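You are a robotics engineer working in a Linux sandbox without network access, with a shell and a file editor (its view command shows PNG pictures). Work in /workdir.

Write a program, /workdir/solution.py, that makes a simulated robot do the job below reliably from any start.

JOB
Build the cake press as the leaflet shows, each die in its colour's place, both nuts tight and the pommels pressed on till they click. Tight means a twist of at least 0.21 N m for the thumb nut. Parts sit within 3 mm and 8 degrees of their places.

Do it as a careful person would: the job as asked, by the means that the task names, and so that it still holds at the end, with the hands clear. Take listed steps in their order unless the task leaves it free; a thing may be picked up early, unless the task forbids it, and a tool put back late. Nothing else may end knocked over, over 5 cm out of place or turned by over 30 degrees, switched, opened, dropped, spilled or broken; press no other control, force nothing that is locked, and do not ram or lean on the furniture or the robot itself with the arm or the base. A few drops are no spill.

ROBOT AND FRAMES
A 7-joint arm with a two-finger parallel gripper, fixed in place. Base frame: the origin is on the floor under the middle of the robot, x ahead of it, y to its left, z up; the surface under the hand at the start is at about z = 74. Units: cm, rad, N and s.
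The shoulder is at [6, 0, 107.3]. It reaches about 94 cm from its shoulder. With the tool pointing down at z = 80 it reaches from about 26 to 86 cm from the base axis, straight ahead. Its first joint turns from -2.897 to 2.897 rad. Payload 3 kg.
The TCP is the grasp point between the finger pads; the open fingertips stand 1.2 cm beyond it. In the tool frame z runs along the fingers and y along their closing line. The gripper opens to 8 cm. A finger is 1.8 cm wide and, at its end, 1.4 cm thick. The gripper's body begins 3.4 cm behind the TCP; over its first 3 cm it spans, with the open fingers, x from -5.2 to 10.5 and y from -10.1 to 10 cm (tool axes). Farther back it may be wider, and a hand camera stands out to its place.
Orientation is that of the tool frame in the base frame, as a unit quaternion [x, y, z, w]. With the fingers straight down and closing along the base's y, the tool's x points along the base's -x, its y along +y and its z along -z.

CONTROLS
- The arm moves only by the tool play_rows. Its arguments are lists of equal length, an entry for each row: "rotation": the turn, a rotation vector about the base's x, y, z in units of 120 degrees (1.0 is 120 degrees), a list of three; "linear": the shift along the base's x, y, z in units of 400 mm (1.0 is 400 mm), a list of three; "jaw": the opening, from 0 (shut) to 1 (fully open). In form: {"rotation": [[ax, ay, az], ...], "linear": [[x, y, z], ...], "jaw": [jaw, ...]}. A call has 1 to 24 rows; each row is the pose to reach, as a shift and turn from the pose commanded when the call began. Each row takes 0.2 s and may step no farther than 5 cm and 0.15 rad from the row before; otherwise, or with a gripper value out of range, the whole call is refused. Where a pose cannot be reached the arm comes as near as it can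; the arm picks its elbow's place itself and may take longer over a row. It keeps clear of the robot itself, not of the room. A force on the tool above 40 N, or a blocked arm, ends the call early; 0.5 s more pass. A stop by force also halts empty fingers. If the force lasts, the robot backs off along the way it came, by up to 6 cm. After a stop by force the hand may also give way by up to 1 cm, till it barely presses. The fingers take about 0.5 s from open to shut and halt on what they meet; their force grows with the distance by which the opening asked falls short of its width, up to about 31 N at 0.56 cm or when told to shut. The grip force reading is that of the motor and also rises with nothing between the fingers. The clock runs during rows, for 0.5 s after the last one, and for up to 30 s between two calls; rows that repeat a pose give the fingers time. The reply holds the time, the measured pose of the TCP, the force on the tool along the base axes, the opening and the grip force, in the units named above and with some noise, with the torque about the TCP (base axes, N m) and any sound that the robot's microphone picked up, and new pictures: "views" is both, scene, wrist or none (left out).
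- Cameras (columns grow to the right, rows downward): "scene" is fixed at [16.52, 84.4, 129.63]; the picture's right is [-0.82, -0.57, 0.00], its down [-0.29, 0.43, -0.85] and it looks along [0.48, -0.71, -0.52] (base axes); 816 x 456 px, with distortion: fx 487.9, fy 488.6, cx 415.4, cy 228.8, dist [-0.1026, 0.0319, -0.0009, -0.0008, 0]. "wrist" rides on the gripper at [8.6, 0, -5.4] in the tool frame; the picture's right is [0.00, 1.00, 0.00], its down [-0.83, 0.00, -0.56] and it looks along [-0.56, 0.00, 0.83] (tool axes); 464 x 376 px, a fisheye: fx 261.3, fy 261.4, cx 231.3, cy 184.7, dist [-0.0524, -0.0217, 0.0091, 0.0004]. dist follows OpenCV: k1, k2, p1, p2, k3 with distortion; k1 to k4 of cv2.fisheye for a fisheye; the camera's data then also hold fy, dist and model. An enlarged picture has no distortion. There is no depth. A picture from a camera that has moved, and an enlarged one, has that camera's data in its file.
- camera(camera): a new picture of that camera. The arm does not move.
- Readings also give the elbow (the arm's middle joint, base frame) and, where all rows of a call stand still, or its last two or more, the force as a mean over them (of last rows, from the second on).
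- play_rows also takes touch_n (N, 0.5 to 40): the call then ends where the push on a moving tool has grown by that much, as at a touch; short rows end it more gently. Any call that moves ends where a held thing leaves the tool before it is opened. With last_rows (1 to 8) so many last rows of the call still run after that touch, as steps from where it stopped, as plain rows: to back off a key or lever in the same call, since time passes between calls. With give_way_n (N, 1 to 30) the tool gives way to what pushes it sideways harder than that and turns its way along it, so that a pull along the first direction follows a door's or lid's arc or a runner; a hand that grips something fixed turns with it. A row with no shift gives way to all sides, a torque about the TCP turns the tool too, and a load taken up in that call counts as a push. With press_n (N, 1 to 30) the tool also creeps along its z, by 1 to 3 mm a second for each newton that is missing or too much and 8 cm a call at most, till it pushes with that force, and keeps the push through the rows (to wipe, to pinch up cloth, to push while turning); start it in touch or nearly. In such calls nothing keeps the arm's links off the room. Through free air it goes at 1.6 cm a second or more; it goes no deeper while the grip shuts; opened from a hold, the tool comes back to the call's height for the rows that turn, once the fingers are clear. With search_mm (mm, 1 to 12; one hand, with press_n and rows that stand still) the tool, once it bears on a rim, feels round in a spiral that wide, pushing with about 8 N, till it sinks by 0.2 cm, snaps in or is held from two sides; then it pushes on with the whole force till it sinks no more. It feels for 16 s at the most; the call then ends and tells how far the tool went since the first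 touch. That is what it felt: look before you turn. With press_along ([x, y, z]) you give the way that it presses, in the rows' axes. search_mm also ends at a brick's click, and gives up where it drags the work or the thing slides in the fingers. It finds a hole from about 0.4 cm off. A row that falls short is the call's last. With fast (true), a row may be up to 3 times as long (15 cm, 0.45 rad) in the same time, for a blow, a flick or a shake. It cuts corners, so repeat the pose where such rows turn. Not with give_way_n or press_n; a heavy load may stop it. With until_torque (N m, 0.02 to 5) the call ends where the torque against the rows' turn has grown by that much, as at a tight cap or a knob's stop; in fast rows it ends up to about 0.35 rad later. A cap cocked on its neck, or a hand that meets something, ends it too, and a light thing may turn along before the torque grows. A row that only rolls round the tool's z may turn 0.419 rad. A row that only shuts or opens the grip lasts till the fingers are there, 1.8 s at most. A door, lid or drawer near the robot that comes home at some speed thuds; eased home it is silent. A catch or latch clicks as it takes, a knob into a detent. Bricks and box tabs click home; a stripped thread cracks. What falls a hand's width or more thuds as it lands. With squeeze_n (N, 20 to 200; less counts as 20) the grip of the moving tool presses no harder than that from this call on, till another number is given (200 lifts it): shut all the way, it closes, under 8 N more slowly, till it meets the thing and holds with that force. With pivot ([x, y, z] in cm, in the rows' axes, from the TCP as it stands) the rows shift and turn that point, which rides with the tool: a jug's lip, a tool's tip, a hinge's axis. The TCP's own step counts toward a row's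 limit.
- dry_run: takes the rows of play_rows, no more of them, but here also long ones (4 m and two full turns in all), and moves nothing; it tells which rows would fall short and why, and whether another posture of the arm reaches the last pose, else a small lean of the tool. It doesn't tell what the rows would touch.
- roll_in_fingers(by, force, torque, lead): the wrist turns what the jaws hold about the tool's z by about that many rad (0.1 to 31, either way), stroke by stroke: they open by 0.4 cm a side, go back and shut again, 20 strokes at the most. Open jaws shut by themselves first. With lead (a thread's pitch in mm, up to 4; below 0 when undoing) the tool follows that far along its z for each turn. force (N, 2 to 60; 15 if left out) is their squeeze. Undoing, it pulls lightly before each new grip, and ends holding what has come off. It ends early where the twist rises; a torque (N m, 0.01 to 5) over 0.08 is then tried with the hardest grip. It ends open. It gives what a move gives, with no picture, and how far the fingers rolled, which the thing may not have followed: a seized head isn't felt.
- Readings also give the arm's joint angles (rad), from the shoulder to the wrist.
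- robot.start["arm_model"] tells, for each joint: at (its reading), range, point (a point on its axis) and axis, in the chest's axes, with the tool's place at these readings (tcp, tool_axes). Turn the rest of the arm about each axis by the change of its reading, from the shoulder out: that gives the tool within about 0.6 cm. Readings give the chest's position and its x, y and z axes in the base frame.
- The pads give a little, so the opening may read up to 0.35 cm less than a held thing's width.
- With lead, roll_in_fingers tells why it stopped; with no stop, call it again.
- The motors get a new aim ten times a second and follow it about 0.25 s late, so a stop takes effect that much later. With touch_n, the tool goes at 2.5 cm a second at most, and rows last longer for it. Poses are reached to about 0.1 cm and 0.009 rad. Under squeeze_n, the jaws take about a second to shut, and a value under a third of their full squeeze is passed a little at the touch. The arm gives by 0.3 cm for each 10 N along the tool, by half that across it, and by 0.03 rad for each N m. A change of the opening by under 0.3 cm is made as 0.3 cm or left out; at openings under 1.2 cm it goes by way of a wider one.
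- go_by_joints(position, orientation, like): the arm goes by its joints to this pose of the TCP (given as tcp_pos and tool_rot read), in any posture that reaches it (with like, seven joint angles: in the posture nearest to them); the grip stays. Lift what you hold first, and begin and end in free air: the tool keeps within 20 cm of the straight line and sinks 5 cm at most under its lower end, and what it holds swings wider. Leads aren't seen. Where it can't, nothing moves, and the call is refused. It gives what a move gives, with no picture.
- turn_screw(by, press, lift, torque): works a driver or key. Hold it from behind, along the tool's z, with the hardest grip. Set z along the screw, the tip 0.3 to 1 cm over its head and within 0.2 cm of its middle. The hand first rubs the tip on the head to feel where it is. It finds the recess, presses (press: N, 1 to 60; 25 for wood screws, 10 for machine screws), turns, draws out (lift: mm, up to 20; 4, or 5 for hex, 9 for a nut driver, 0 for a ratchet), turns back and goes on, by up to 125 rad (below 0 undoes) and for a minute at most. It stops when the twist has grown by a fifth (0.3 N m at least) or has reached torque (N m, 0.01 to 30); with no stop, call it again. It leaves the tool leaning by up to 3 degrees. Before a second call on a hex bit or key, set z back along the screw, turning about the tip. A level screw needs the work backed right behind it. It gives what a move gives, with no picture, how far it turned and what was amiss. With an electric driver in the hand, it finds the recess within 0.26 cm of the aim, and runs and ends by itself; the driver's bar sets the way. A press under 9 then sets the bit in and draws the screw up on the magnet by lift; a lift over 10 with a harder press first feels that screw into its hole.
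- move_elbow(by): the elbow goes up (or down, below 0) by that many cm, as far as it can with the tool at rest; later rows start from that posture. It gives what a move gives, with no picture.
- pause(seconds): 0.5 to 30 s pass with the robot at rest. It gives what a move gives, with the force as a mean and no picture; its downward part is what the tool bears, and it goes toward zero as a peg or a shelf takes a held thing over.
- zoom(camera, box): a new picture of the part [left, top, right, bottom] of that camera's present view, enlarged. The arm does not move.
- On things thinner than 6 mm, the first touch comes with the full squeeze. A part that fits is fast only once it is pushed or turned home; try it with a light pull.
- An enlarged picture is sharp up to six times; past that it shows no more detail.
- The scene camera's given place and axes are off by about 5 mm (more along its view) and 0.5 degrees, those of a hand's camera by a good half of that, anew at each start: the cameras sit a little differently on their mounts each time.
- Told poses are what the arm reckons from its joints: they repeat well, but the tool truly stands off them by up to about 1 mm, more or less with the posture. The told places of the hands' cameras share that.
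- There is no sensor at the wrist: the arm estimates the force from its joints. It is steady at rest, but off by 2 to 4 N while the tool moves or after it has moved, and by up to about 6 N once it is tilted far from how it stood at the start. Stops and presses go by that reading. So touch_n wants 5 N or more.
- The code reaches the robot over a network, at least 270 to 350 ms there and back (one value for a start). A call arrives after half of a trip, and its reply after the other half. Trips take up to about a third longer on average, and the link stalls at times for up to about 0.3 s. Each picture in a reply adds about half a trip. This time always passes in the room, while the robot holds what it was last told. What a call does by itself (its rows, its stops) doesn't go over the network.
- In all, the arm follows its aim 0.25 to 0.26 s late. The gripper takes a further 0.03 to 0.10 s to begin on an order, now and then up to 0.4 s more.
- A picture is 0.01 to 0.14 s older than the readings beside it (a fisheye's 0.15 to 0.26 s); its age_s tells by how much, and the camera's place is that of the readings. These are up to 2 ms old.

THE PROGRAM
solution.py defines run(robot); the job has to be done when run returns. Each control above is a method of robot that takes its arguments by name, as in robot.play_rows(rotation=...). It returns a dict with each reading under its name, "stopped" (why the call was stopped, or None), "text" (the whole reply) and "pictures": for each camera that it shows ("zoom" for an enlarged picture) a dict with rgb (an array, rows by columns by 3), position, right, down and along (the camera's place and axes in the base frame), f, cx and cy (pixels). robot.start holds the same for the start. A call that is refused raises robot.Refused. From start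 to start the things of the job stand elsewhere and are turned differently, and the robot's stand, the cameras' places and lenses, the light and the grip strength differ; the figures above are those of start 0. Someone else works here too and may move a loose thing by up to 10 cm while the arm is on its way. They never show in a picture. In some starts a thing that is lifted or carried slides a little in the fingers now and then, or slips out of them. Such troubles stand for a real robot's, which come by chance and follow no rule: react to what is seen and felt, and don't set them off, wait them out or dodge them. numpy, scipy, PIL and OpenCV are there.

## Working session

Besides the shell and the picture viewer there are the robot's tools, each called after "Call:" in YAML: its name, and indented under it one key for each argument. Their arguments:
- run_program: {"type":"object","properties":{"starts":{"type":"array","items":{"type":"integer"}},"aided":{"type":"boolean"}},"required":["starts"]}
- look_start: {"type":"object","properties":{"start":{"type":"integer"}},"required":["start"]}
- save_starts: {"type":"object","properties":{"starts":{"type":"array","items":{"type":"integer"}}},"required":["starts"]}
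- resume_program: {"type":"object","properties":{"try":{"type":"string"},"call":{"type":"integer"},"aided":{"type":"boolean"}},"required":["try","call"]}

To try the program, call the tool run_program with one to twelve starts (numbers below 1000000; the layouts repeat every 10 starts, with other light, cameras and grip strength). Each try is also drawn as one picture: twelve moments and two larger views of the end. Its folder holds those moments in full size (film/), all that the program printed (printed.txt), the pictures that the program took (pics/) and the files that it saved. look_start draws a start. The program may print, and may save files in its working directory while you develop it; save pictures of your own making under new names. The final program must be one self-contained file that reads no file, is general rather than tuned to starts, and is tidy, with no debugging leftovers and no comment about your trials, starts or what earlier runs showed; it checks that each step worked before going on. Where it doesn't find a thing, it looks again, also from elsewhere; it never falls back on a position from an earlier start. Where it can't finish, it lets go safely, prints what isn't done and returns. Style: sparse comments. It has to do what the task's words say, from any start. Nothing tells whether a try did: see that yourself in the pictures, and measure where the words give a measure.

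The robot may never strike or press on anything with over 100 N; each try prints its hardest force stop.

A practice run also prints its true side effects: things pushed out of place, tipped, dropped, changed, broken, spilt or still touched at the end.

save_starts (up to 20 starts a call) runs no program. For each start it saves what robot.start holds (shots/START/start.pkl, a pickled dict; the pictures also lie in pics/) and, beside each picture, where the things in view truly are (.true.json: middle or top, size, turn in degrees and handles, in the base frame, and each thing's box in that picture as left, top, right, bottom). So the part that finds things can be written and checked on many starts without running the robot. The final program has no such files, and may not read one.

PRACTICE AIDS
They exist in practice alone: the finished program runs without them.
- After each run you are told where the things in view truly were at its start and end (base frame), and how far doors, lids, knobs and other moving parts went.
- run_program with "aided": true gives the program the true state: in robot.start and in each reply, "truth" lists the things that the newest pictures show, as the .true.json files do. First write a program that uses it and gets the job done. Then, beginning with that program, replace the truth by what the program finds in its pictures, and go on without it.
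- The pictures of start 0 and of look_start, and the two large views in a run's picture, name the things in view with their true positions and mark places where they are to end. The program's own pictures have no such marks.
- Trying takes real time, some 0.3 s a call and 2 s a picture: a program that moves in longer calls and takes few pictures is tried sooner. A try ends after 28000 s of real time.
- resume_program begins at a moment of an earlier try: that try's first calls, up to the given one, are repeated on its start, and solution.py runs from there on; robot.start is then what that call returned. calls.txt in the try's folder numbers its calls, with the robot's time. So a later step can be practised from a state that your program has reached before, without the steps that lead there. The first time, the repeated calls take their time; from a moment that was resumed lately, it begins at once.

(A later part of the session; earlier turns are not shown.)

```bash
cd /workdir; cat src/h_eye.py src/i_bench.py
```

```text
class Eye:
    """The wrist camera."""
    WIDE = (110, 8, 354, 252)

    def __init__(self, arm):
        self.arm, picture = arm, arm.robot.start['pictures']['wrist']
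        self.lens = np.array([[picture['f'], 0, picture['cx']], [0, picture['fy'], picture['cy']], [0, 0, 1]])
        self.distortion, self.size = np.array(picture['dist'], float), np.array(np.shape(picture['rgb'])[1::-1])
        told = self.told(picture)
        self.axes = arm.pose.R.T @ told.R
        self.mount = Pose(told.into(picture['position']))

    def told(self, picture):
        """The camera's told axes, set at the TCP."""
        axes = Rotation.from_matrix(np.array([picture['right'], picture['down'], picture['along']]).T)
        return Pose(self.arm.pose.p, axes.as_matrix())

    @property
    def in_tool(self):
        return Pose(np.zeros(3), self.axes) @ self.mount

    def look(self, points=None):
        """An enlarged picture of the points, or a wide one."""
        hand, box = self.arm.pose, self.WIDE
        if points is not None:
            rays = (hand @ self.in_tool).into(points)
            rays[:, 2] = np.maximum(rays[:, 2], 0.3 * np.linalg.norm(rays, axis=1))
            uv = cv2.fisheye.projectPoints(rays[None], np.zeros(3), np.zeros(3), self.lens, self.distortion)[0][0]
            low, high = (np.clip(corner, 4, self.size - 4) for corner in (uv.min(0), uv.max(0)))
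            half = np.clip((high - low).max() / 2, 36, 150)
            middle = np.clip((low + high) / 2, half, self.size - half)
            box = (*(middle - half), *(middle + half))
        picture = self.arm.ask('zoom', camera='wrist', box=[float(side) for side in box])['pictures']['zoom']
        boxes = hand_boxes(self.arm.opening)[:6] + [[-0.08], [0.08]]
        eye = self.in_tool.p

        def hidden(places):
            rays = hand.into(places) - eye
            cuts = (boxes[:, :, None] - eye) / np.where(np.abs(rays) < 1e-9, 1e-9, rays)
            enter, leave = cuts.min(1).max(-1), cuts.max(1).min(-1)
            return ((enter < np.minimum(leave, 1)) & (leave > 0)).any(0)

        return View(picture, self.told(picture) @ self.mount, hidden)

    def calibrate(self, sights, base):
        """Finds the camera's mount and the base's pose from (view, base as fitted in it) pairs."""
        cuts = []
        for view, pose in sights:
            points, normals = view.edges(BASE, pose)
            offsets, weights = view.offsets(points, normals, 2)
            good = (weights > 0.4) & (np.abs(offsets) < view.pixel(points))
            planes = normals[good] @ view.pose.R
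            marks = view.pose.into(points + normals * offsets[:, None])[good]
            cuts.append((view.pose, pose.into(points[good]), planes, (planes * marks).sum(1)))

        def poses(x):
            return Pose(x[:3], turn(x[3:6] / 20)), base.moved([x[6], x[7], 0], x[8] / 20 * Z)

        def misses(x):
            error, pose = poses(x)
            return np.concatenate([((camera @ error).into(pose.out(points)) * planes).sum(1) - depths
                                   for camera, points, planes, depths in cuts] + [0.05 * x])

        result = least_squares(misses, np.zeros(9), loss='soft_l1', f_scale=0.03)
        error, pose = poses(result.x)
        self.mount = self.mount @ error
        return pose, float(np.median(np.abs(result.fun)))


class Bench:
    """Gets about over the table and finds things on it."""

    def __init__(self, robot):
        self.arm = Arm(robot)
        self.eye = Eye(self.arm)
        self.room = Room(self.arm, 74.0)
        self.base = self.held = None
        self.surveyed = False

    def boxes(self):
        load = [(self.held.points().min(0), self.held.points().max(0))] if self.held else []
        return np.array([*hand_boxes(max(self.arm.opening, self.arm.jaw)), *load])

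    def travel(self, goal, via=()):
        """Goes over everything to the goal; what is left of the way down near things is felt."""
        limits = self.boxes(), self.room.obstacles(), 2.0, 5.0 if self.held else 11.3
        near = self.room.lifted(goal, *limits)
        self.arm.go(*self.room.route([self.arm.aim, *via, goal], *limits), near, step=3.0 if self.held else 4.5)
        if near.p[2] > goal.p[2] + 0.01:
            self.arm.creep(goal)

    def all_round(self, point):
        """Choices of the hand's turn at a point, the middling ones first."""
        return [(self.arm.at(point, twist), 0.1 * abs(twist - 0.3) + 0.2 * (twist > 2.9))
                for twist in np.radians(np.arange(-100, 191, 5))]

    def wide_view(self, pose):
        self.travel(pose)
        self.arm.raise_elbow()
        return Ground(self.eye.look(), self.room.table)

    def overview(self, radius, bearing):
        """A wide picture from high up, with the camera at this radius."""
        pose = self.arm.at(level(self.arm.shoulder + radius * heading(bearing), 0), lean=np.radians(-10))
        return self.wide_view(pose.moved(level(pose.p, self.room.table + 45) - pose.out(self.eye.in_tool.p)))

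    def look_over(self, place):
        """A wide picture of the table round a place, from a side on which the press does not hide it."""
        arm, room, place, hands = self.arm, self.room, level(place, self.room.table), []
        for twist in (0, np.pi / 2, -np.pi / 2, np.pi):
            spot = place + 9 * arm.at(place, twist).R[:, 0]
            radius = np.clip(apart(spot, arm.shoulder), 30, 72)
            spot = level(arm.shoulder + radius * heading(arm.bearing(spot)), room.table + 27)
            hands.append(room.lifted(arm.at(spot, twist), self.boxes(), room.obstacles(), 3))
        return self.wide_view(max(hands, key=lambda hand: min(room.sight_gap(hand.out(self.eye.in_tool.p), place), 2.5)))

    def tour(self, shift=0.0):
        """The places from which overviews show the whole table."""
        middle = self.arm.bearing(self.base.pose.p) + shift
        return [(radius, middle + np.radians(angle))
                for radius, angles in ((27, (-50, 0, 50)), (58, (56, 28, 0, -28, -56))) for angle in angles]

    def find_base(self):
        start, best = np.clip(self.arm.bearing(self.arm.pose.p), -0.9, 0.9) * 0.6, (0.0, None)
        self.arm.go(self.arm.pose.moved(max(self.room.table + 38 - self.arm.pose.p[2], 0) * Z))
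        for radius, step in itertools.product((50, 30), (0, -1, 1, -2, 2, -3, 3)):
            ground = self.overview(radius, start + 0.5 * step * (1 if start > 0 else -1))
            best = max(best, ground.slab(STAND), key=lambda found: found[0])
            if best[0] > 0.75:
                break
        if best[0] < 0.5:
            raise Trouble('the base was not found')
        self.base = Thing(STAND, best[1])
        self.room.things = [self.base]

    def see_base(self, shape, pose, reach, spin):
        view = self.eye.look(Thing(STAND, pose).points())
        for thing in self.room.things:
            if thing.fitted:
                view.cover(thing.points())
        return view, *search(view, shape, pose.spun(spin, 0.012), [1, 1, 0.5, 0.01, 0.01, 0.03],
                             [(X, reach), (Y, reach)], 0.15)

    def gauge(self):
        """Finds the base, feels how high it is, and calibrates the camera on it."""
        self.find_base()
        arm, base = self.arm, self.base
        self.travel(arm.at(base.pose.p - 4 * heading(arm.bearing(base.pose.p)) + 32 * Z))
        sights = [self.see_base(BASE, base.pose.moved(0, spin * Z), 2.5, 0.048) for spin in (0, np.pi)]
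        view, pose, support = max(sights, key=lambda sight: sight[2])
        if support < 0.4:
            raise Trouble('the base does not look as the leaflet shows it')
        margins = view.sample(view.rgb, pose.out([grid((X, 3, 1)) + y * Y for y in (-3.8, 3.8)]))
        base.pose = Pose(pose.p, turn((pose.yaw + np.pi * np.argmax(margins.mean(1) @ [1, 0, -1])) * Z))
        base.pose.p[2] = self.feel(base.pose.out([0, 2.5, 0]))
        self.room.table = base.pose.p[2] - BASE_THICK
        sights = []
        for twist, along, height in ((-90, 0, 19), (-45, 6, 28), (0, -9, 19), (0, 9, 19), (0, 0, 32),
                                     (45, -6, 28), (90, 0, 19), (135, 6, 24), (180, -6, 19)):
            goal = arm.at(base.pose.out([along, 0, height]), np.radians(twist))
            goal = goal.moved(3 * goal.R[:, 0])
            if arm.reaches(goal, 1):
                self.travel(goal)
                view, pose, support = self.see_base(BASE, base.pose, 0.9, 0.012)
                sights += [(view, pose)] * (support > 0.45)
        if len(sights) < 5:
            raise Trouble('the camera could not be calibrated')
        base.pose, miss = self.eye.calibrate(sights, base.pose)
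        note('calibrated', len(sights), miss, self.eye.in_tool.p, np.degrees(turn_of(self.eye.mount.R)), base.pose.p, np.degrees(base.pose.yaw))

    def feel(self, point):
        """Touches a level face with the shut fingertips and returns its height."""
        arm = self.arm
        goal = self.room.best(self.all_round(point + 1.4 * Z), hand_boxes(0))
        if not goal:
            raise Trouble('the base is out of reach')
        arm.grip(0)
        self.travel(goal.moved(1.4 * Z))
        touched = arm.follow([goal.moved(-2.3 * Z)], 0.08, touch_n=5)
        height = arm.pose.p[2] - 1.2
        note('feel', touched, arm.pose.p, arm.reading['wrist_force'], point)
        arm.go(goal.moved(4 * Z))
        arm.jaw = 8.0
        if not touched:
            raise Trouble('the base was not felt where it was seen')
        return height

    def measure_base(self, pose, reach, spin):
        """The base's pose near a guess, from a picture of each of its sides; None if it is not there."""
        height, views = pose.p[2], []
        for twist, leeway in ((0, (reach, spin)), (np.pi, (0.45, 0.012))):
            goal = self.arm.at(pose.p + 26 * Z, twist)
            self.travel(goal.moved(3 * goal.R[:, 0]))
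            view, pose, _ = self.see_base(BASE_RIM, pose, *leeway)
            pose = Pose(level(pose.p, height), turn(pose.yaw * Z))
            views.append(view)
        pose, support = fit(views, BASE_RIM, pose, [1, 1, 0, 0, 0, 0.03])
        note('base support', support)
        return pose if support > 0.45 else None

    def follow_base(self):
        """Finds the base anew, in case it has been shifted with what is on it."""
        arm, old = self.arm, self.base.pose
        pose = self.measure_base(old, 0.45, 0.012)
        if not pose:
            _, guess = self.overview(apart(old.p, arm.shoulder) - 4, arm.bearing(old.p)).slab(STAND)
            if apart(guess.p, old.p) < 15:
                spin = wrap(guess.yaw - old.yaw, np.pi)
                pose = self.measure_base(old.moved(level(guess.p - old.p, 0), spin * Z), 1.8, 0.06)
        if not pose:
            raise Trouble('the base was not found again')
        note('base again', pose.p - old.p, np.degrees(pose.yaw - old.yaw))
        if np.greater(pose.gap(old), (0.08, 0.006)).any():
            for thing in self.room.things:
                if thing.fitted or thing is self.base:
                    thing.pose = pose @ old.inverse() @ thing.pose

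    def flat_guesses(self, view, kind, place, tilts, reach):
        """For each tilt, the part that fits best on the table near a place."""
        for tilt in np.radians(tilts):
            poses = kind.postures(place, tilt, 14)
            pose, support = search(view, kind.shape, poses, [1, 1, 0.08, 0, 0, 0.2 * (len(poses) > 1)],
                                   [(X, reach), (Y, reach)], reach / 9)
            yield Thing(kind, pose, stray=self.surveyed, support=support)

    def perched_guesses(self, view, kind, place, reach):
        """The parts that fit best at any tilt, on the table or on the things in the line of sight to a place."""
        shifts, rough, tried = grid((X, reach, 0.25), (Y, reach, 0.25)), [], []
        for spot in (place + 0.3 * Z, *self.room.perches(view.pose.p, place)):
            for pose in (pose for tilt in np.linspace(0, np.pi, 13) for pose in kind.postures(spot, tilt, 9)):
                scores = view.match(kind.shape, pose, shifts, 0.25)
                rough.append((scores.max(), pose.moved(shifts[scores.argmax()])))
        for _, pose in sorted(rough, key=lambda found: -found[0]):
            if len(tried) < 8 and not any(np.linalg.norm(pose.p - other.p) < 0.4 * kind.height
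                                          and pose.R[:, 2] @ other.R[:, 2] > 0.93 for other in tried):
                tried.append(pose)
                near = [pose @ Pose(kind.height / 2 * (Z - turn(tip)[:, 2]), turn(tip))
                        for tip in grid((X, 0.15, 0.05), (Y, 0.15, 0.05))]
                pose, support = max(search(view, kind.shape, near, LOOSE, [(X, 0.4), (Y, 0.4)], 0.1),
                                    fit([view], kind.shape, pose, LOOSE, reaches=(14, 9, 5, 3, 2, 2)),
                                    key=lambda found: found[1])
                yield Thing(kind, pose, stray=True, support=support, perched=True)

    def likeliest(self, things, view):
        """The guesses that are no known things, by how many more of their edges show than chance would give."""
        def evidence(thing):
            chance = 0.5 if thing.perched else 1 if self.base.covers(thing.pose.p, -0.5) else 0.45
            return (thing.support - chance) * len(view.edges(thing.kind.shape, thing.pose)[0])

        note('  ranked', [(t.kind.name, round(np.degrees(t.pose.tilt)), round(t.support, 2), round(evidence(t)), *['^'] * t.perched, t.middle) for t in sorted(things, key=evidence, reverse=True)[:3]])
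        return sorted((t for t in things if evidence(t) > 15 and self.room.is_new(t)), key=evidence, reverse=True)

    def cross_check(self, view, things):
        """Fits guesses anew with a second picture from one side, which tells how high they lie."""
        arm, room, home, middle = self.arm, self.room, self.arm.aim, things[0].middle
        hands = [home.moved(9 * way) for way in heading(np.arange(8) * np.pi / 4)]
        hand = max(hands, key=lambda h: (arm.reaches(h, 1), min(room.sight_gap(h.out(self.eye.in_tool.p), middle), 3),
                                         -apart(h.out(-6 * X), middle)))
        self.travel(room.lifted(hand, self.boxes(), room.obstacles(), 3))
        other = self.eye.look(np.vstack([t.points() + shift for t in things for shift in ball(0 * Z, 1.2)]))
        self.travel(home)
        for thing in things:
            shape, views = thing.kind.shape, (view, other)
            shifts = grid((unit(view.pose.p - thing.middle), 2.4 * thing.perched, 0.15))
            pose = thing.pose.moved(shifts[other.match(shape, thing.pose, shifts, 0.15).argmax()])
            thing.pose, _ = fit(views, shape, pose, LOOSE if thing.perched else [1, 1, 0.08, 0, 0, 0])
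            thing.support = np.mean([fit([v], shape, thing.pose, [0.05] * 3 + [0] * 3)[1] for v in views])
        return self.likeliest(things, view)

    def inspect(self, kinds, place, least=0.45):
        """Looks closely at a place on the table and returns the part that is there, or None.
        At first all parts stand upright; one that turns up later may lie any way up, and on other things."""
        stray = self.surveyed
        reach = max(1.5, kinds[0].height / 4) if stray else 0.9
        view = self.eye.look(np.vstack([ball(place + k.height / 2 * Z, 0.9 + k.shape.radius) for k in kinds]
                                       + [ball(place + k.height * Z, 1.4) for k in kinds]
                                       + [ball(place + Z, reach + k.size + k.lead) for k in kinds if stray]))
        note('inspect', place, [k.name for k in kinds])
        things = self.likeliest([thing for kind in kinds for thing in
                                 self.flat_guesses(view, kind, place, kind.rests if stray else (0,), reach)], view)
        if stray and not (things and things[0].support > 0.8):
            things += [thing for kind in kinds for thing in self.perched_guesses(view, kind, place, reach)]
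            things = self.likeliest(things, view)[:6]
            things = things and self.cross_check(view, things)
        return things[0] if things and things[0].support > least else None

    def sight(self, thing, reach):
        """Fits a loose part anew in a close picture."""
        kind, pose, axes = thing.kind, thing.pose, [(X, reach), (Y, reach)]
        view = self.eye.look(np.vstack([thing.points() + shift for shift in ball(0 * Z, reach + 0.3)]))
        if not kind.length:
            lying = 0.3 < pose.tilt < 2.9
            spread = [1, 1, 0.02 if thing.stray else 0.1, *[0.05 * thing.perched] * 2, 0.2 * lying]
            return search(view, kind.shape, pose.spun(0.3 * lying, 0.1), spread, axes, 0.07)
        spread = [1, 1, 0.3, 0.1 * thing.perched, 0.05 * thing.perched, 0.04]
        found = search(view, kind.shape, pose.spun(0.048, 0.012), spread, axes, 0.12, pose.R)
        if found[1] < 0.8:
            # After a fall it may lie higher or lower, with an end or a side on something.
            ray = (view.pose.p - pose.p) / (view.pose.p - pose.p)[2]
            poses = [pose.moved(rise * ray, spin) for rise in (-1.2, -0.6, 0, 0.7, 1.5, 2.5, 3.5, 5, 6.5)
                     for spin in grid((pose.R[:, 0], 0.25, 0.25), (pose.R[:, 1], 0.06 + max(rise, 0) / 20, 0.06),
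                                      (Z, 0.06, 0.03))]
            other = search(view, kind.shape, poses, LOOSE, axes, 0.26, pose.R)
            if other[1] > found[1] + 0.03:
                found, thing.perched = other, True
        return found

    def take_stock(self, ground):
        """Brings the room up to date with a wide picture."""
        room, sightings, tried = self.room, ground.rounds(), []
        for kind in filter(room.lacks, (PLATE, BAR)):
            score, pose = ground.slab(kind)
            thing = Thing(kind, pose, support=float(score > 0.72))
            if self.surveyed and score > 0.4:
                thing.pose, thing.support = self.sight(thing, 1.3)
                note('slab', kind.name, score, thing.support, thing.pose, thing.perched)
            room.things += [thing] * (thing.support > 0.6)
        for thing in [t for t in room.things if self.surveyed and t.kind in ROUND and not t.fitted and not t.stray]:
            there = any(kind is thing.kind and apart(place, thing.pose.p) < 1 for _, kind, place in sightings)
            if not there and ground.view.shows(thing.points(), 12).all():
                room.strike(thing)
                room.enter(self.inspect([thing.kind], thing.pose.p))
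        for score, _, place in sightings:
            if score < 0.52 or any(t.covers(place, 0.3) for t in room.things) or any(apart(place, p) < 2 for p in tried):
                continue
            tried.append(place)
            kinds = list(dict.fromkeys(k for s, k, p in sightings if apart(p, place) < 1.2 and s > score - 0.15))
            if not self.surveyed or room.wooden(place):
                room.enter(self.inspect(kinds, place))
            elif any(map(room.lacks, kinds)):
                room.enter(self.inspect(kinds, place, 0.7))
        for kind in filter(room.lacks, ROUND if self.surveyed else ()):
            for place in self.suspects(ground, kind):
                if room.lacks(kind):
                    room.enter(self.inspect([kind], place, 0.55))
        room.learn(ground)

    def suspects(self, ground, kind):
        """Places in a wide picture where a missing part may lie, the ones nearest to its middle first."""
        room, eye, places = self.room, ground.view.pose.p, []
        circles = [place for rise in (1.2, 2.4) for score, _, place in ground.rounds([kind], rise)
                   if score > 0.5 and room.familiar(place) and room.perches(eye, place)]
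        known = [ground.foot(ground.drawn(t.pose.out(kind.face[1] * Z)), kind.face[1]) for t in room.things if t.kind is kind]
        where = room.familiar(ground.points)
        if len(room.card):
            where &= ~ground.behind(room.card)
        for place in ground.patches(kind, where, room.things) + circles:
            places += [place] * all(apart(place, other) > 1.2 for other in places + known)
        return sorted(places, key=lambda place: apart(place, ground.middle))[:8]

    def survey(self):
        """Looks over the whole table, a second time if a part is lacking, and keeps the best finds of each kind."""
        room = self.room
        for shift in (0, 0.25):
            for stop in self.tour(shift) if any(map(room.lacks, (*ROUND, PLATE, BAR))) else ():
                self.take_stock(self.overview(*stop))
        for kind in ROUND:
            for thing in sorted(room.loose(kind), key=lambda t: -t.support)[kind.count:]:
                note('pruned', kind.name, thing.pose.p, thing.support)
                room.things.remove(thing)
        room.find_card()
        self.surveyed = True
```

```bash
cd /workdir; cat src/j_handle.py
```

```text
class Handler(Bench):
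    """Picks parts up, stands them upright and sets them down."""
    # How far the hand can lean next to the table, with its camera or with its cable box downward.
    LEANS = {1: np.radians(29), -1: np.radians(49)}

    def refind(self, thing):
        """Looks over the place where a part was last seen, and returns it as it lies now."""
        room, place = self.room, level(thing.middle, self.room.table)
        ground = self.look_over(place)
        if thing.stray:
            thing.pose, thing.support = self.sight(thing, 0.7)
            note('again', thing.kind.name, thing.support, thing.middle, np.degrees(thing.pose.tilt))
        if thing.kind.length or (thing.stray and thing.support < (0.6 if thing.perched else 0.8)):
            room.strike(thing)
            if thing.stray:
                bulk = thing.middle - thing.kind.lead * thing.pose.R[:, 2]
                room.enter(self.inspect([thing.kind], ground.foot(ground.drawn(bulk), 1.3)))
        self.take_stock(ground)
        if not room.loose(thing.kind):
            raise Trouble(f'the {thing.kind.name} is no longer where it was seen')
        return min(room.loose(thing.kind), key=lambda t: apart(t.middle, place))

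    def hunt(self, kind):
        """Looks over the table, the nearest places first, for as long as a part of this kind is missing."""
        arm, room = self.arm, self.room
        here = arm.pose.out(self.eye.in_tool.p) - arm.shoulder
        for stop in sorted(self.tour() + self.tour(0.25), key=lambda s: apart((s[0] + 10) * heading(s[1]), here)):
            if room.lacks(kind) or not room.loose(kind):
                self.take_stock(self.overview(*stop))
        if not room.loose(kind):
            raise Trouble(f'no {kind.name} was found')

    def gape(self, kind, way=None):
        return 8.0 if way == self.pinches else kind.width + {PLUNGERS: 3.2, TUBES: 2.0}.get(kind, 1.5)

    # Each of these gives sets of (pose, cost) choices, the better sets first.

    def grasps(self, thing):
        """Choices that hold a part in line with the fingers."""
        if thing.kind.length:
            return self.grasps_across(thing)
        return self.fallen_grasps(thing) if thing.fallen else self.grasps_round(thing.pose.p, thing.kind.tips)

    def grasps_across(self, thing):
        arm, tips = self.arm, thing.kind.tips
        outward = heading(arm.bearing(thing.pose.p) - np.pi / 2)
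        for rise, along, lean in itertools.product((0, 0.3), (0, 3.9, -3.9), (0, 0.06, -0.06)):
            hands = [(thing.pose @ Pose(along * X + (tips + 1.2 + rise) * Z, turn(spin * Z) @ DOWN))
                     .moved(0, lean * outward) for spin in (0, np.pi)]
            yield [(hand, 0.1 * abs(arm.stance(hand)[3] - 0.3)) for hand in hands]

    def grasps_round(self, foot, tips):
        upright = self.all_round(foot + (tips + 1.2) * Z)
        yield upright
        for short, lean in itertools.product((0, 0.5), (0.14, 0.26, 0.38, 0.48, 0.65)):
            point = foot + max(tips + 0.9, 0.2 + 1.2 * np.cos(lean) + 0.9 * np.sin(lean)) * Z
            yield [(Pose(point - side * short * hand.R[:, 0], hand.R @ turn(side * lean * Y)), cost - side * 0.7 * lean)
                   for hand, cost in upright for side in (1, -1)]

    def fallen_grasps(self, thing):
        """Choices that lean toward the part's top end, so that the hand can turn it upright."""
        tilt, axis, choices = thing.pose.tilt, thing.pose.R[:, 2], []
        waist, floor = thing.pose.out(thing.kind.waist * Z), thing.points()[:, 2].min()
        bearings = np.radians(np.arange(0, 360, 15)) if tilt > 2.9 else [np.arctan2(axis[1], axis[0])]
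        for bearing, (side, most) in itertools.product(bearings, self.LEANS.items()):
            wanted = most * min(tilt / sum(self.LEANS.values()), 1)
            for lean in np.linspace(0, wanted, 7):
                R = turn((bearing + np.pi * (side > 0)) * Z) @ DOWN @ turn(-side * lean * Y)
                height = max(waist[2], floor + 0.15 + 1.2 * np.cos(lean) + 0.9 * np.sin(lean))
                choices.append((Pose(level(waist, height), R), 12 * (wanted - lean)))
        yield choices

    def rough_grasps(self, thing):
        """Choices that take a fallen part askew or endways; a plunger by its stem or by the rim of its foot."""
        kind, axis, floor = thing.kind, thing.pose.R[:, 2], thing.points()[:, 2].min()
        holds = [(kind.height / 2, max(thing.middle[2] - floor - 1.2, 0.35))] * 2
        holds = ((4.0, 0.35), (0.45, 3.0)) if kind is PLUNGERS else holds
        for sets in zip(*(self.grasps_round(level(thing.pose.out(at * Z), floor), tips) for at, tips in holds)):
            yield [(hand, cost + abs(self.skew(thing, hand))) for endways, choices in enumerate(sets)
                   for hand, cost in choices if (abs(hand.R[:, 1] @ axis) > 0.7) == endways]

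    def pinches(self, thing):
        """Choices that catch a far part with the corners of the pads, shorter and shorter of its middle.
        The wide open hand may stand to one side: the shutting fingers then push the part over."""
        kind, outward = thing.kind, heading(self.arm.bearing(thing.middle))
        height = thing.middle[2] - self.room.table if thing.fallen else max(kind.face[1], kind.tips + 0.9) - 0.3
        play = max(3.75 - np.abs((thing.points() - thing.middle) @ np.cross(Z, outward)).max(), 0)
        for short in np.arange(-0.8, 0.25 * kind.width, 0.1):
            corner = level(thing.middle, self.room.table + max(height, 1.4)) - short * outward
            yield [(self.arm.at(corner, np.pi, lean).moved(0, spin * Z) @ Pose(np.array([-0.9, side * play, -1.2])),
                    lean + abs(spin) + 0.3 * abs(side))
                   for lean in (0.6, 0.68, 0.76) for spin in (0, -0.05, 0.05, -0.15, 0.15) for side in np.linspace(-1, 1, 5)]

    def skew(self, thing, hand):
        """By how much the shutting fingers will turn a fallen part."""
        x, y, _ = thing.pose.R[:, 2]
        return wrap(hand.yaw - np.arctan2(y, x), np.pi / 2) * (np.hypot(x, y) > 0.3)

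    def grasp_for(self, thing, way=None, margin=0.15):
        room = self.room
        boxes = np.vstack([hand_boxes(self.gape(thing.kind, way)), hand_boxes(thing.kind.width)[:4]])
        for spare, graze in ((0, 0), (0, 1.3)) if way == self.pinches else ((0.4, 0), (0, 0)):
            for choices in (way or self.grasps)(thing):
                grasp = room.best(choices, boxes, [thing], margin, spare, graze)
                if grasp:
                    return grasp
        return None

    def retreat(self, thing, hand):
        """How far the hand has to draw back for the fingertips to be clear of a part."""
        if hand.R[2, 2] > -0.9 or thing.fallen:
            return 3.0
        return thing.kind.height - thing.kind.tips

    def grasp(self, thing, way=None):
        """Shuts the fingers on a part; returns the hand's pose."""
        arm, kind = self.arm, thing.kind
        arm.jaw = self.gape(kind, way)
        for rise, reach in ((9, 1.3), (1.2, 0.5)) if kind.length else ((1.2, 0.9),):
            grasp = self.grasp_for(thing, way)
            if not grasp:
                arm.shunned.clear()
                raise Trouble(f'the hand cannot get at the {kind.name}')
            back = Pose(-(self.retreat(thing, grasp) + rise) * Z)
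            with arm.trying(grasp):
                self.travel(grasp @ back)
            pose, support = self.sight(thing, reach)
            note('sight', kind.name, support, pose.p - thing.pose.p, np.degrees(turn_of(pose.R @ thing.pose.R.T)), np.degrees(arm.stance(grasp)[3:]))
            if support < 0.5:
                thing.stray = not kind.length
                raise Trouble(f'the {kind.name} is no longer where it was seen')
            moved = pose @ thing.pose.inverse() @ grasp
            grasp, thing.pose = Pose(moved.p, grasp.R if way else moved.R), pose
        with arm.trying(grasp):
            arm.go(grasp @ back, step=1)
            arm.creep(grasp)
        arm.grip(0)
        note('grip', arm.opening, arm.reading['grasp_force'])
        return grasp

    def draw_near(self, thing):
        """Slides a part that is too far out to be lifted toward the robot."""
        arm, grasp = self.arm, self.grasp(thing, self.pinches)
        boxes, others, thing.stray = hand_boxes(arm.opening), self.room.obstacles([thing], False), True
        aside = -grasp.into(thing.middle)[1] * grasp.R[:, 1]
        shifts = np.outer((5, 3.5, 2), aside / 8 - heading(arm.bearing(grasp.p)))
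        shift = next((s for s in shifts if self.room.clearance(grasp.moved(s), boxes, others) > 0.3), shifts[-1])
        arm.go(grasp.moved(shift + 0.2 * Z), step=0.3)
        note('drawn', arm.opening, arm.pose.p)
        if arm.opening > 0.4:
            thing.pose = thing.pose.moved(shift + aside)
        arm.grip(self.gape(thing.kind))
        arm.creep(arm.aim @ Pose(-3.5 * Z))

    def lift(self, thing, inside, caught):
        arm, room, kind = self.arm, self.room, thing.kind
        if not caught:
            thing.stray = not kind.length
            arm.grip(self.gape(kind))
            raise Trouble(f'the grasp missed the {kind.name}')
        self.held, arm.loaded = Thing(kind, inside, stray=thing.stray), True
        room.strike(thing)
        if kind is PLATE and room.lacks(REST) and abs(thing.pose.p[2] - room.table - REST.height) < 0.3:
            room.things.append(Thing(REST, thing.pose.moved(-REST.height * Z)))
        arm.creep(arm.aim.moved(1.5 * Z))

    def pick(self, thing):
        arm, kind = self.arm, thing.kind
        self.grasp(thing)
        inside = arm.pose.inverse() @ thing.pose
        self.lift(thing, inside.moved(-inside.out(kind.waist * Z)[1] * Y), -0.4 < arm.opening - kind.width < 0.2)
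        self.check_hold()

    def move_out(self, thing):
        """Takes a fallen part anyhow, and lays it where the hand can take it well."""
        hand = self.grasp(thing, self.rough_grasps)
        inside = hand.moved(0, -self.skew(thing, hand) * Z).inverse() @ thing.pose
        self.lift(thing, inside, self.arm.opening > 0.4)
        return self.park([((hand @ inside).R,) * 2])

    def check_hold(self, strict=True, also=()):
        """Measures how the part sits in the fingers; returns the picture, which also shows the given points."""
        held, kind, hand = self.held, self.held.kind, self.arm.pose
        points, (x, y, z) = held.points(), hand.R.T
        view = self.eye.look(np.vstack([*(hand.out(points + shift) for shift in ball(0 * Z, 0.5)), *also]))
        spread = [0.3, 0.1, 0.3, 0.01, 0.06, 0.02 * bool(kind.length)]
        pose, support = search(view, kind.shape, [hand @ held.pose], spread, [(x, 0.5), (z, 0.5)], 0.06, hand.R)
        if support < 0.65:
            poses = [tipped @ held.pose for tipped in hand.spun(0.5, 0.04 if kind.length else 0.1, y)]
            slid = search(view, kind.shape, poses, spread, [(x, 1.5), (z, 1.5)], 0.1, hand.R)
            pose, support = slid if slid[1] > support + 0.08 else (pose, support)
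        inside = hand.inverse() @ pose
        note('hold', kind.name, support, inside.p, inside.p - held.pose.p, np.degrees(turn_of(inside.R @ held.pose.R.T)), self.arm.opening)
        if support > 0.4 and self.arm.opening > kind.width - 0.5:
            held.pose = inside
        elif strict:
            raise Trouble(f'the {kind.name} does not sit right in the fingers')
        return view

    def holds_well(self):
        """Whether the part stands in line with the fingers and about where they took it."""
        pose, kind = self.held.pose, self.held.kind
        x, _, z = pose.into(0 * Z)
        return pose.R[2, 2] < -0.998 and abs(x) < 0.8 and -0.3 < z - kind.tips - 1.2 < 0.6

    def holding(self, pose):
        """The hand's pose that puts the held part at this pose."""
        return pose @ self.held.pose.inverse()

    def let_go(self, fitted):
        arm, held = self.arm, self.held
        thing = Thing(held.kind, arm.pose @ held.pose, fitted)
        self.held, arm.loaded = None, False
        self.room.things.append(thing)
        arm.grip(min(arm.opening + 1.2, 8))
        arm.creep(arm.aim @ Pose(-(self.retreat(thing, arm.aim) + 0.8) * Z))
        return thing

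    def ways_down(self):
        """The held part's turn as it can be set down, and as it will then come to rest; the most upright first."""
        held, kind, hand = self.held, self.held.kind, self.arm.pose
        upright = turn(np.arctan2(-hand.R[0, 1], hand.R[1, 1]) * Z) @ DOWN
        hull, ways = corners(hand_boxes(self.arm.opening)), []
        for lean in np.radians(np.arange(-75, 75.1, 0.5)):
            pose = kind.resting(0 * Z, upright @ turn(lean * Y) @ held.pose.R)
            rest = min(np.radians(kind.rests), key=lambda tilt: abs(tilt - pose.tilt))
            if abs(pose.tilt - rest) < 0.28 and self.holding(pose).out(hull)[:, 2].min() > 0.1:
                side = unit(np.cross(Z, pose.R[:, 2]))
                ways.append((rest, abs(pose.tilt - rest), pose.R, turn((rest - pose.tilt) * side) @ pose.R))
        ways.sort(key=lambda way: way[:2])
        return [way[2:] for _, same in itertools.groupby(ways, lambda way: way[0]) for way in list(same)[:36:9]]

    def place_for(self, R, settled, kept_clear):
        """A free place for the held part, turned by R, from which the hand can take it well in its turn."""
        arm, room, kind = self.arm, self.room, self.held.kind
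        here, free, choices = level((arm.pose @ self.held.pose).p, room.table), room.open_table(), []
        outline = self.held.outline()[::3] @ R.T if kind.length else np.zeros((1, 3))
        plain = self.holding(Pose(here, R)).R[2, 2] < -0.99 and settled[2, 2] > 0.99
        spins = (0, -0.2, 0.2, -0.5, 0.5) if kind.length else (0,) if plain else np.arange(-5, 7) * np.pi / 6
        for place in here + grid((X, 45, 1.5), (Y, 45, 1.5)):
            for spin in spins if 33 < apart(place, arm.shoulder) < 75 else ():
                spun = turn((arm.bearing(place) - arm.bearing(here) + spin) * Z)
                gap = free(place + outline @ spun.T) - (0 if kind.length else kind.shape.radius)
                if gap > 1.5:
                    choices.append((0.1 * apart(place, here) + abs(spin) / 2 - min(gap, 5 if plain else 11), place, spun))
        choices = sorted(choices, key=lambda choice: choice[0])
        boxes = hand_boxes(self.gape(kind))
        with room.imagining(self.press_before(kind)):
            for margin in (1.5, 0.3):
                usable = ((place, spun) for _, place, spun in choices[:2000]
                          if room.best([(self.holding(kind.resting(place, spun @ R)), 0)], boxes, (), margin, 2 * margin))
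                for place, spun in itertools.islice(usable, 80):
                    thing = Thing(kind, kind.resting(place, spun @ settled))
                    if (room.best([choice for choice in next(self.grasps(thing)) if choice[1] < 1], boxes, (), margin, 2 * margin)
                            and all(room.clearance(g, hand_boxes(8), thing.points()) > 1 for g in kept_clear)):
                        return kind.resting(place, spun @ R), thing
        return None

    def press_before(self, kind):
        return []

    def park(self, ways=None, kept_clear=()):
        """Sets the held part down on a free place, as nearly upright as the hand can turn it."""
        arm, room = self.arm, self.room
        found = next(filter(None, (self.place_for(*way, kept_clear) for way in ways or self.ways_down())), None)
        if not found:
            raise Trouble(f'there is no free place for the {self.held.kind.name}')
        pose, settled = found
        settled.stray = not settled.kind.length and (self.held.stray or pose.tilt > 0.1)
        hand = self.holding(pose)
        note('park', pose.p, np.degrees(pose.tilt), np.degrees(settled.pose.tilt), np.degrees(arm.stance(hand)[3:]))
        with arm.trying(hand):
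            self.travel(hand.moved(1.5 * Z))
        self.check_hold(strict=False)
        arm.follow([hand.moved(-2.4 * Z)], 0.16, touch_n=5)
        note('set down', (arm.pose @ self.held.pose).p - pose.p, arm.reading['stopped'], arm.reading['joint angles'])
        thing = self.let_go(False)
        thing.pose, thing.stray = settled.pose.moved(level(thing.pose.p - pose.p, 0)), settled.stray
        return thing

    def clear_way(self, thing, way=None):
        """Moves aside a loose part that keeps the hand from this one; tells whether there was any."""
        room, boxes = self.room, hand_boxes(self.gape(thing.kind, way))
        others = [t for t in room.things if t is not thing and not t.fitted and t.kind not in (STAND, REST)]
        with room.imagining([], others):
            grasp = self.grasp_for(thing, way)
        hands = [grasp.moved(-drag * heading(self.arm.bearing(grasp.p))) for drag in (0, 2.5, 5)[:3 if way else 1] if grasp]
        for other, hand in itertools.product(others, hands):
            if room.clearance(hand, boxes, other.points()) < 0.6 and self.grasp_for(other):
                note('clear way', other.kind.name, other.pose.p)
                self.take(other)
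                self.park(kept_clear=hands)
                return True
        return False

    def take(self, thing):
        """Picks a part up; if need be, it first clears the way to it or brings it where the hand can take it."""
        for _ in range(6):
            thing = self.refind(thing)
            if self.grasp_for(thing):
                break
            if self.clear_way(thing):
                continue
            if thing.fallen and not thing.kind.length and self.grasp_for(thing, self.rough_grasps):
                thing = self.move_out(thing)
            elif thing.kind.length or apart(thing.middle, self.arm.shoulder) < 82:
                break
            elif not self.clear_way(thing, self.pinches):
                self.draw_near(thing)
        self.pick(thing)

    def fetch(self, kind):
        """Ends with a part of this kind held well."""
        for _ in range(6):
            self.hunt(kind)
            self.take(min(self.room.loose(kind), key=lambda t: (
                not t.stray, not self.grasp_for(t), apart(t.middle, self.base.pose.p))))
            if self.holds_well():
                return
            self.park()
        raise Trouble(f'the {kind.name} could not be stood upright')
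```

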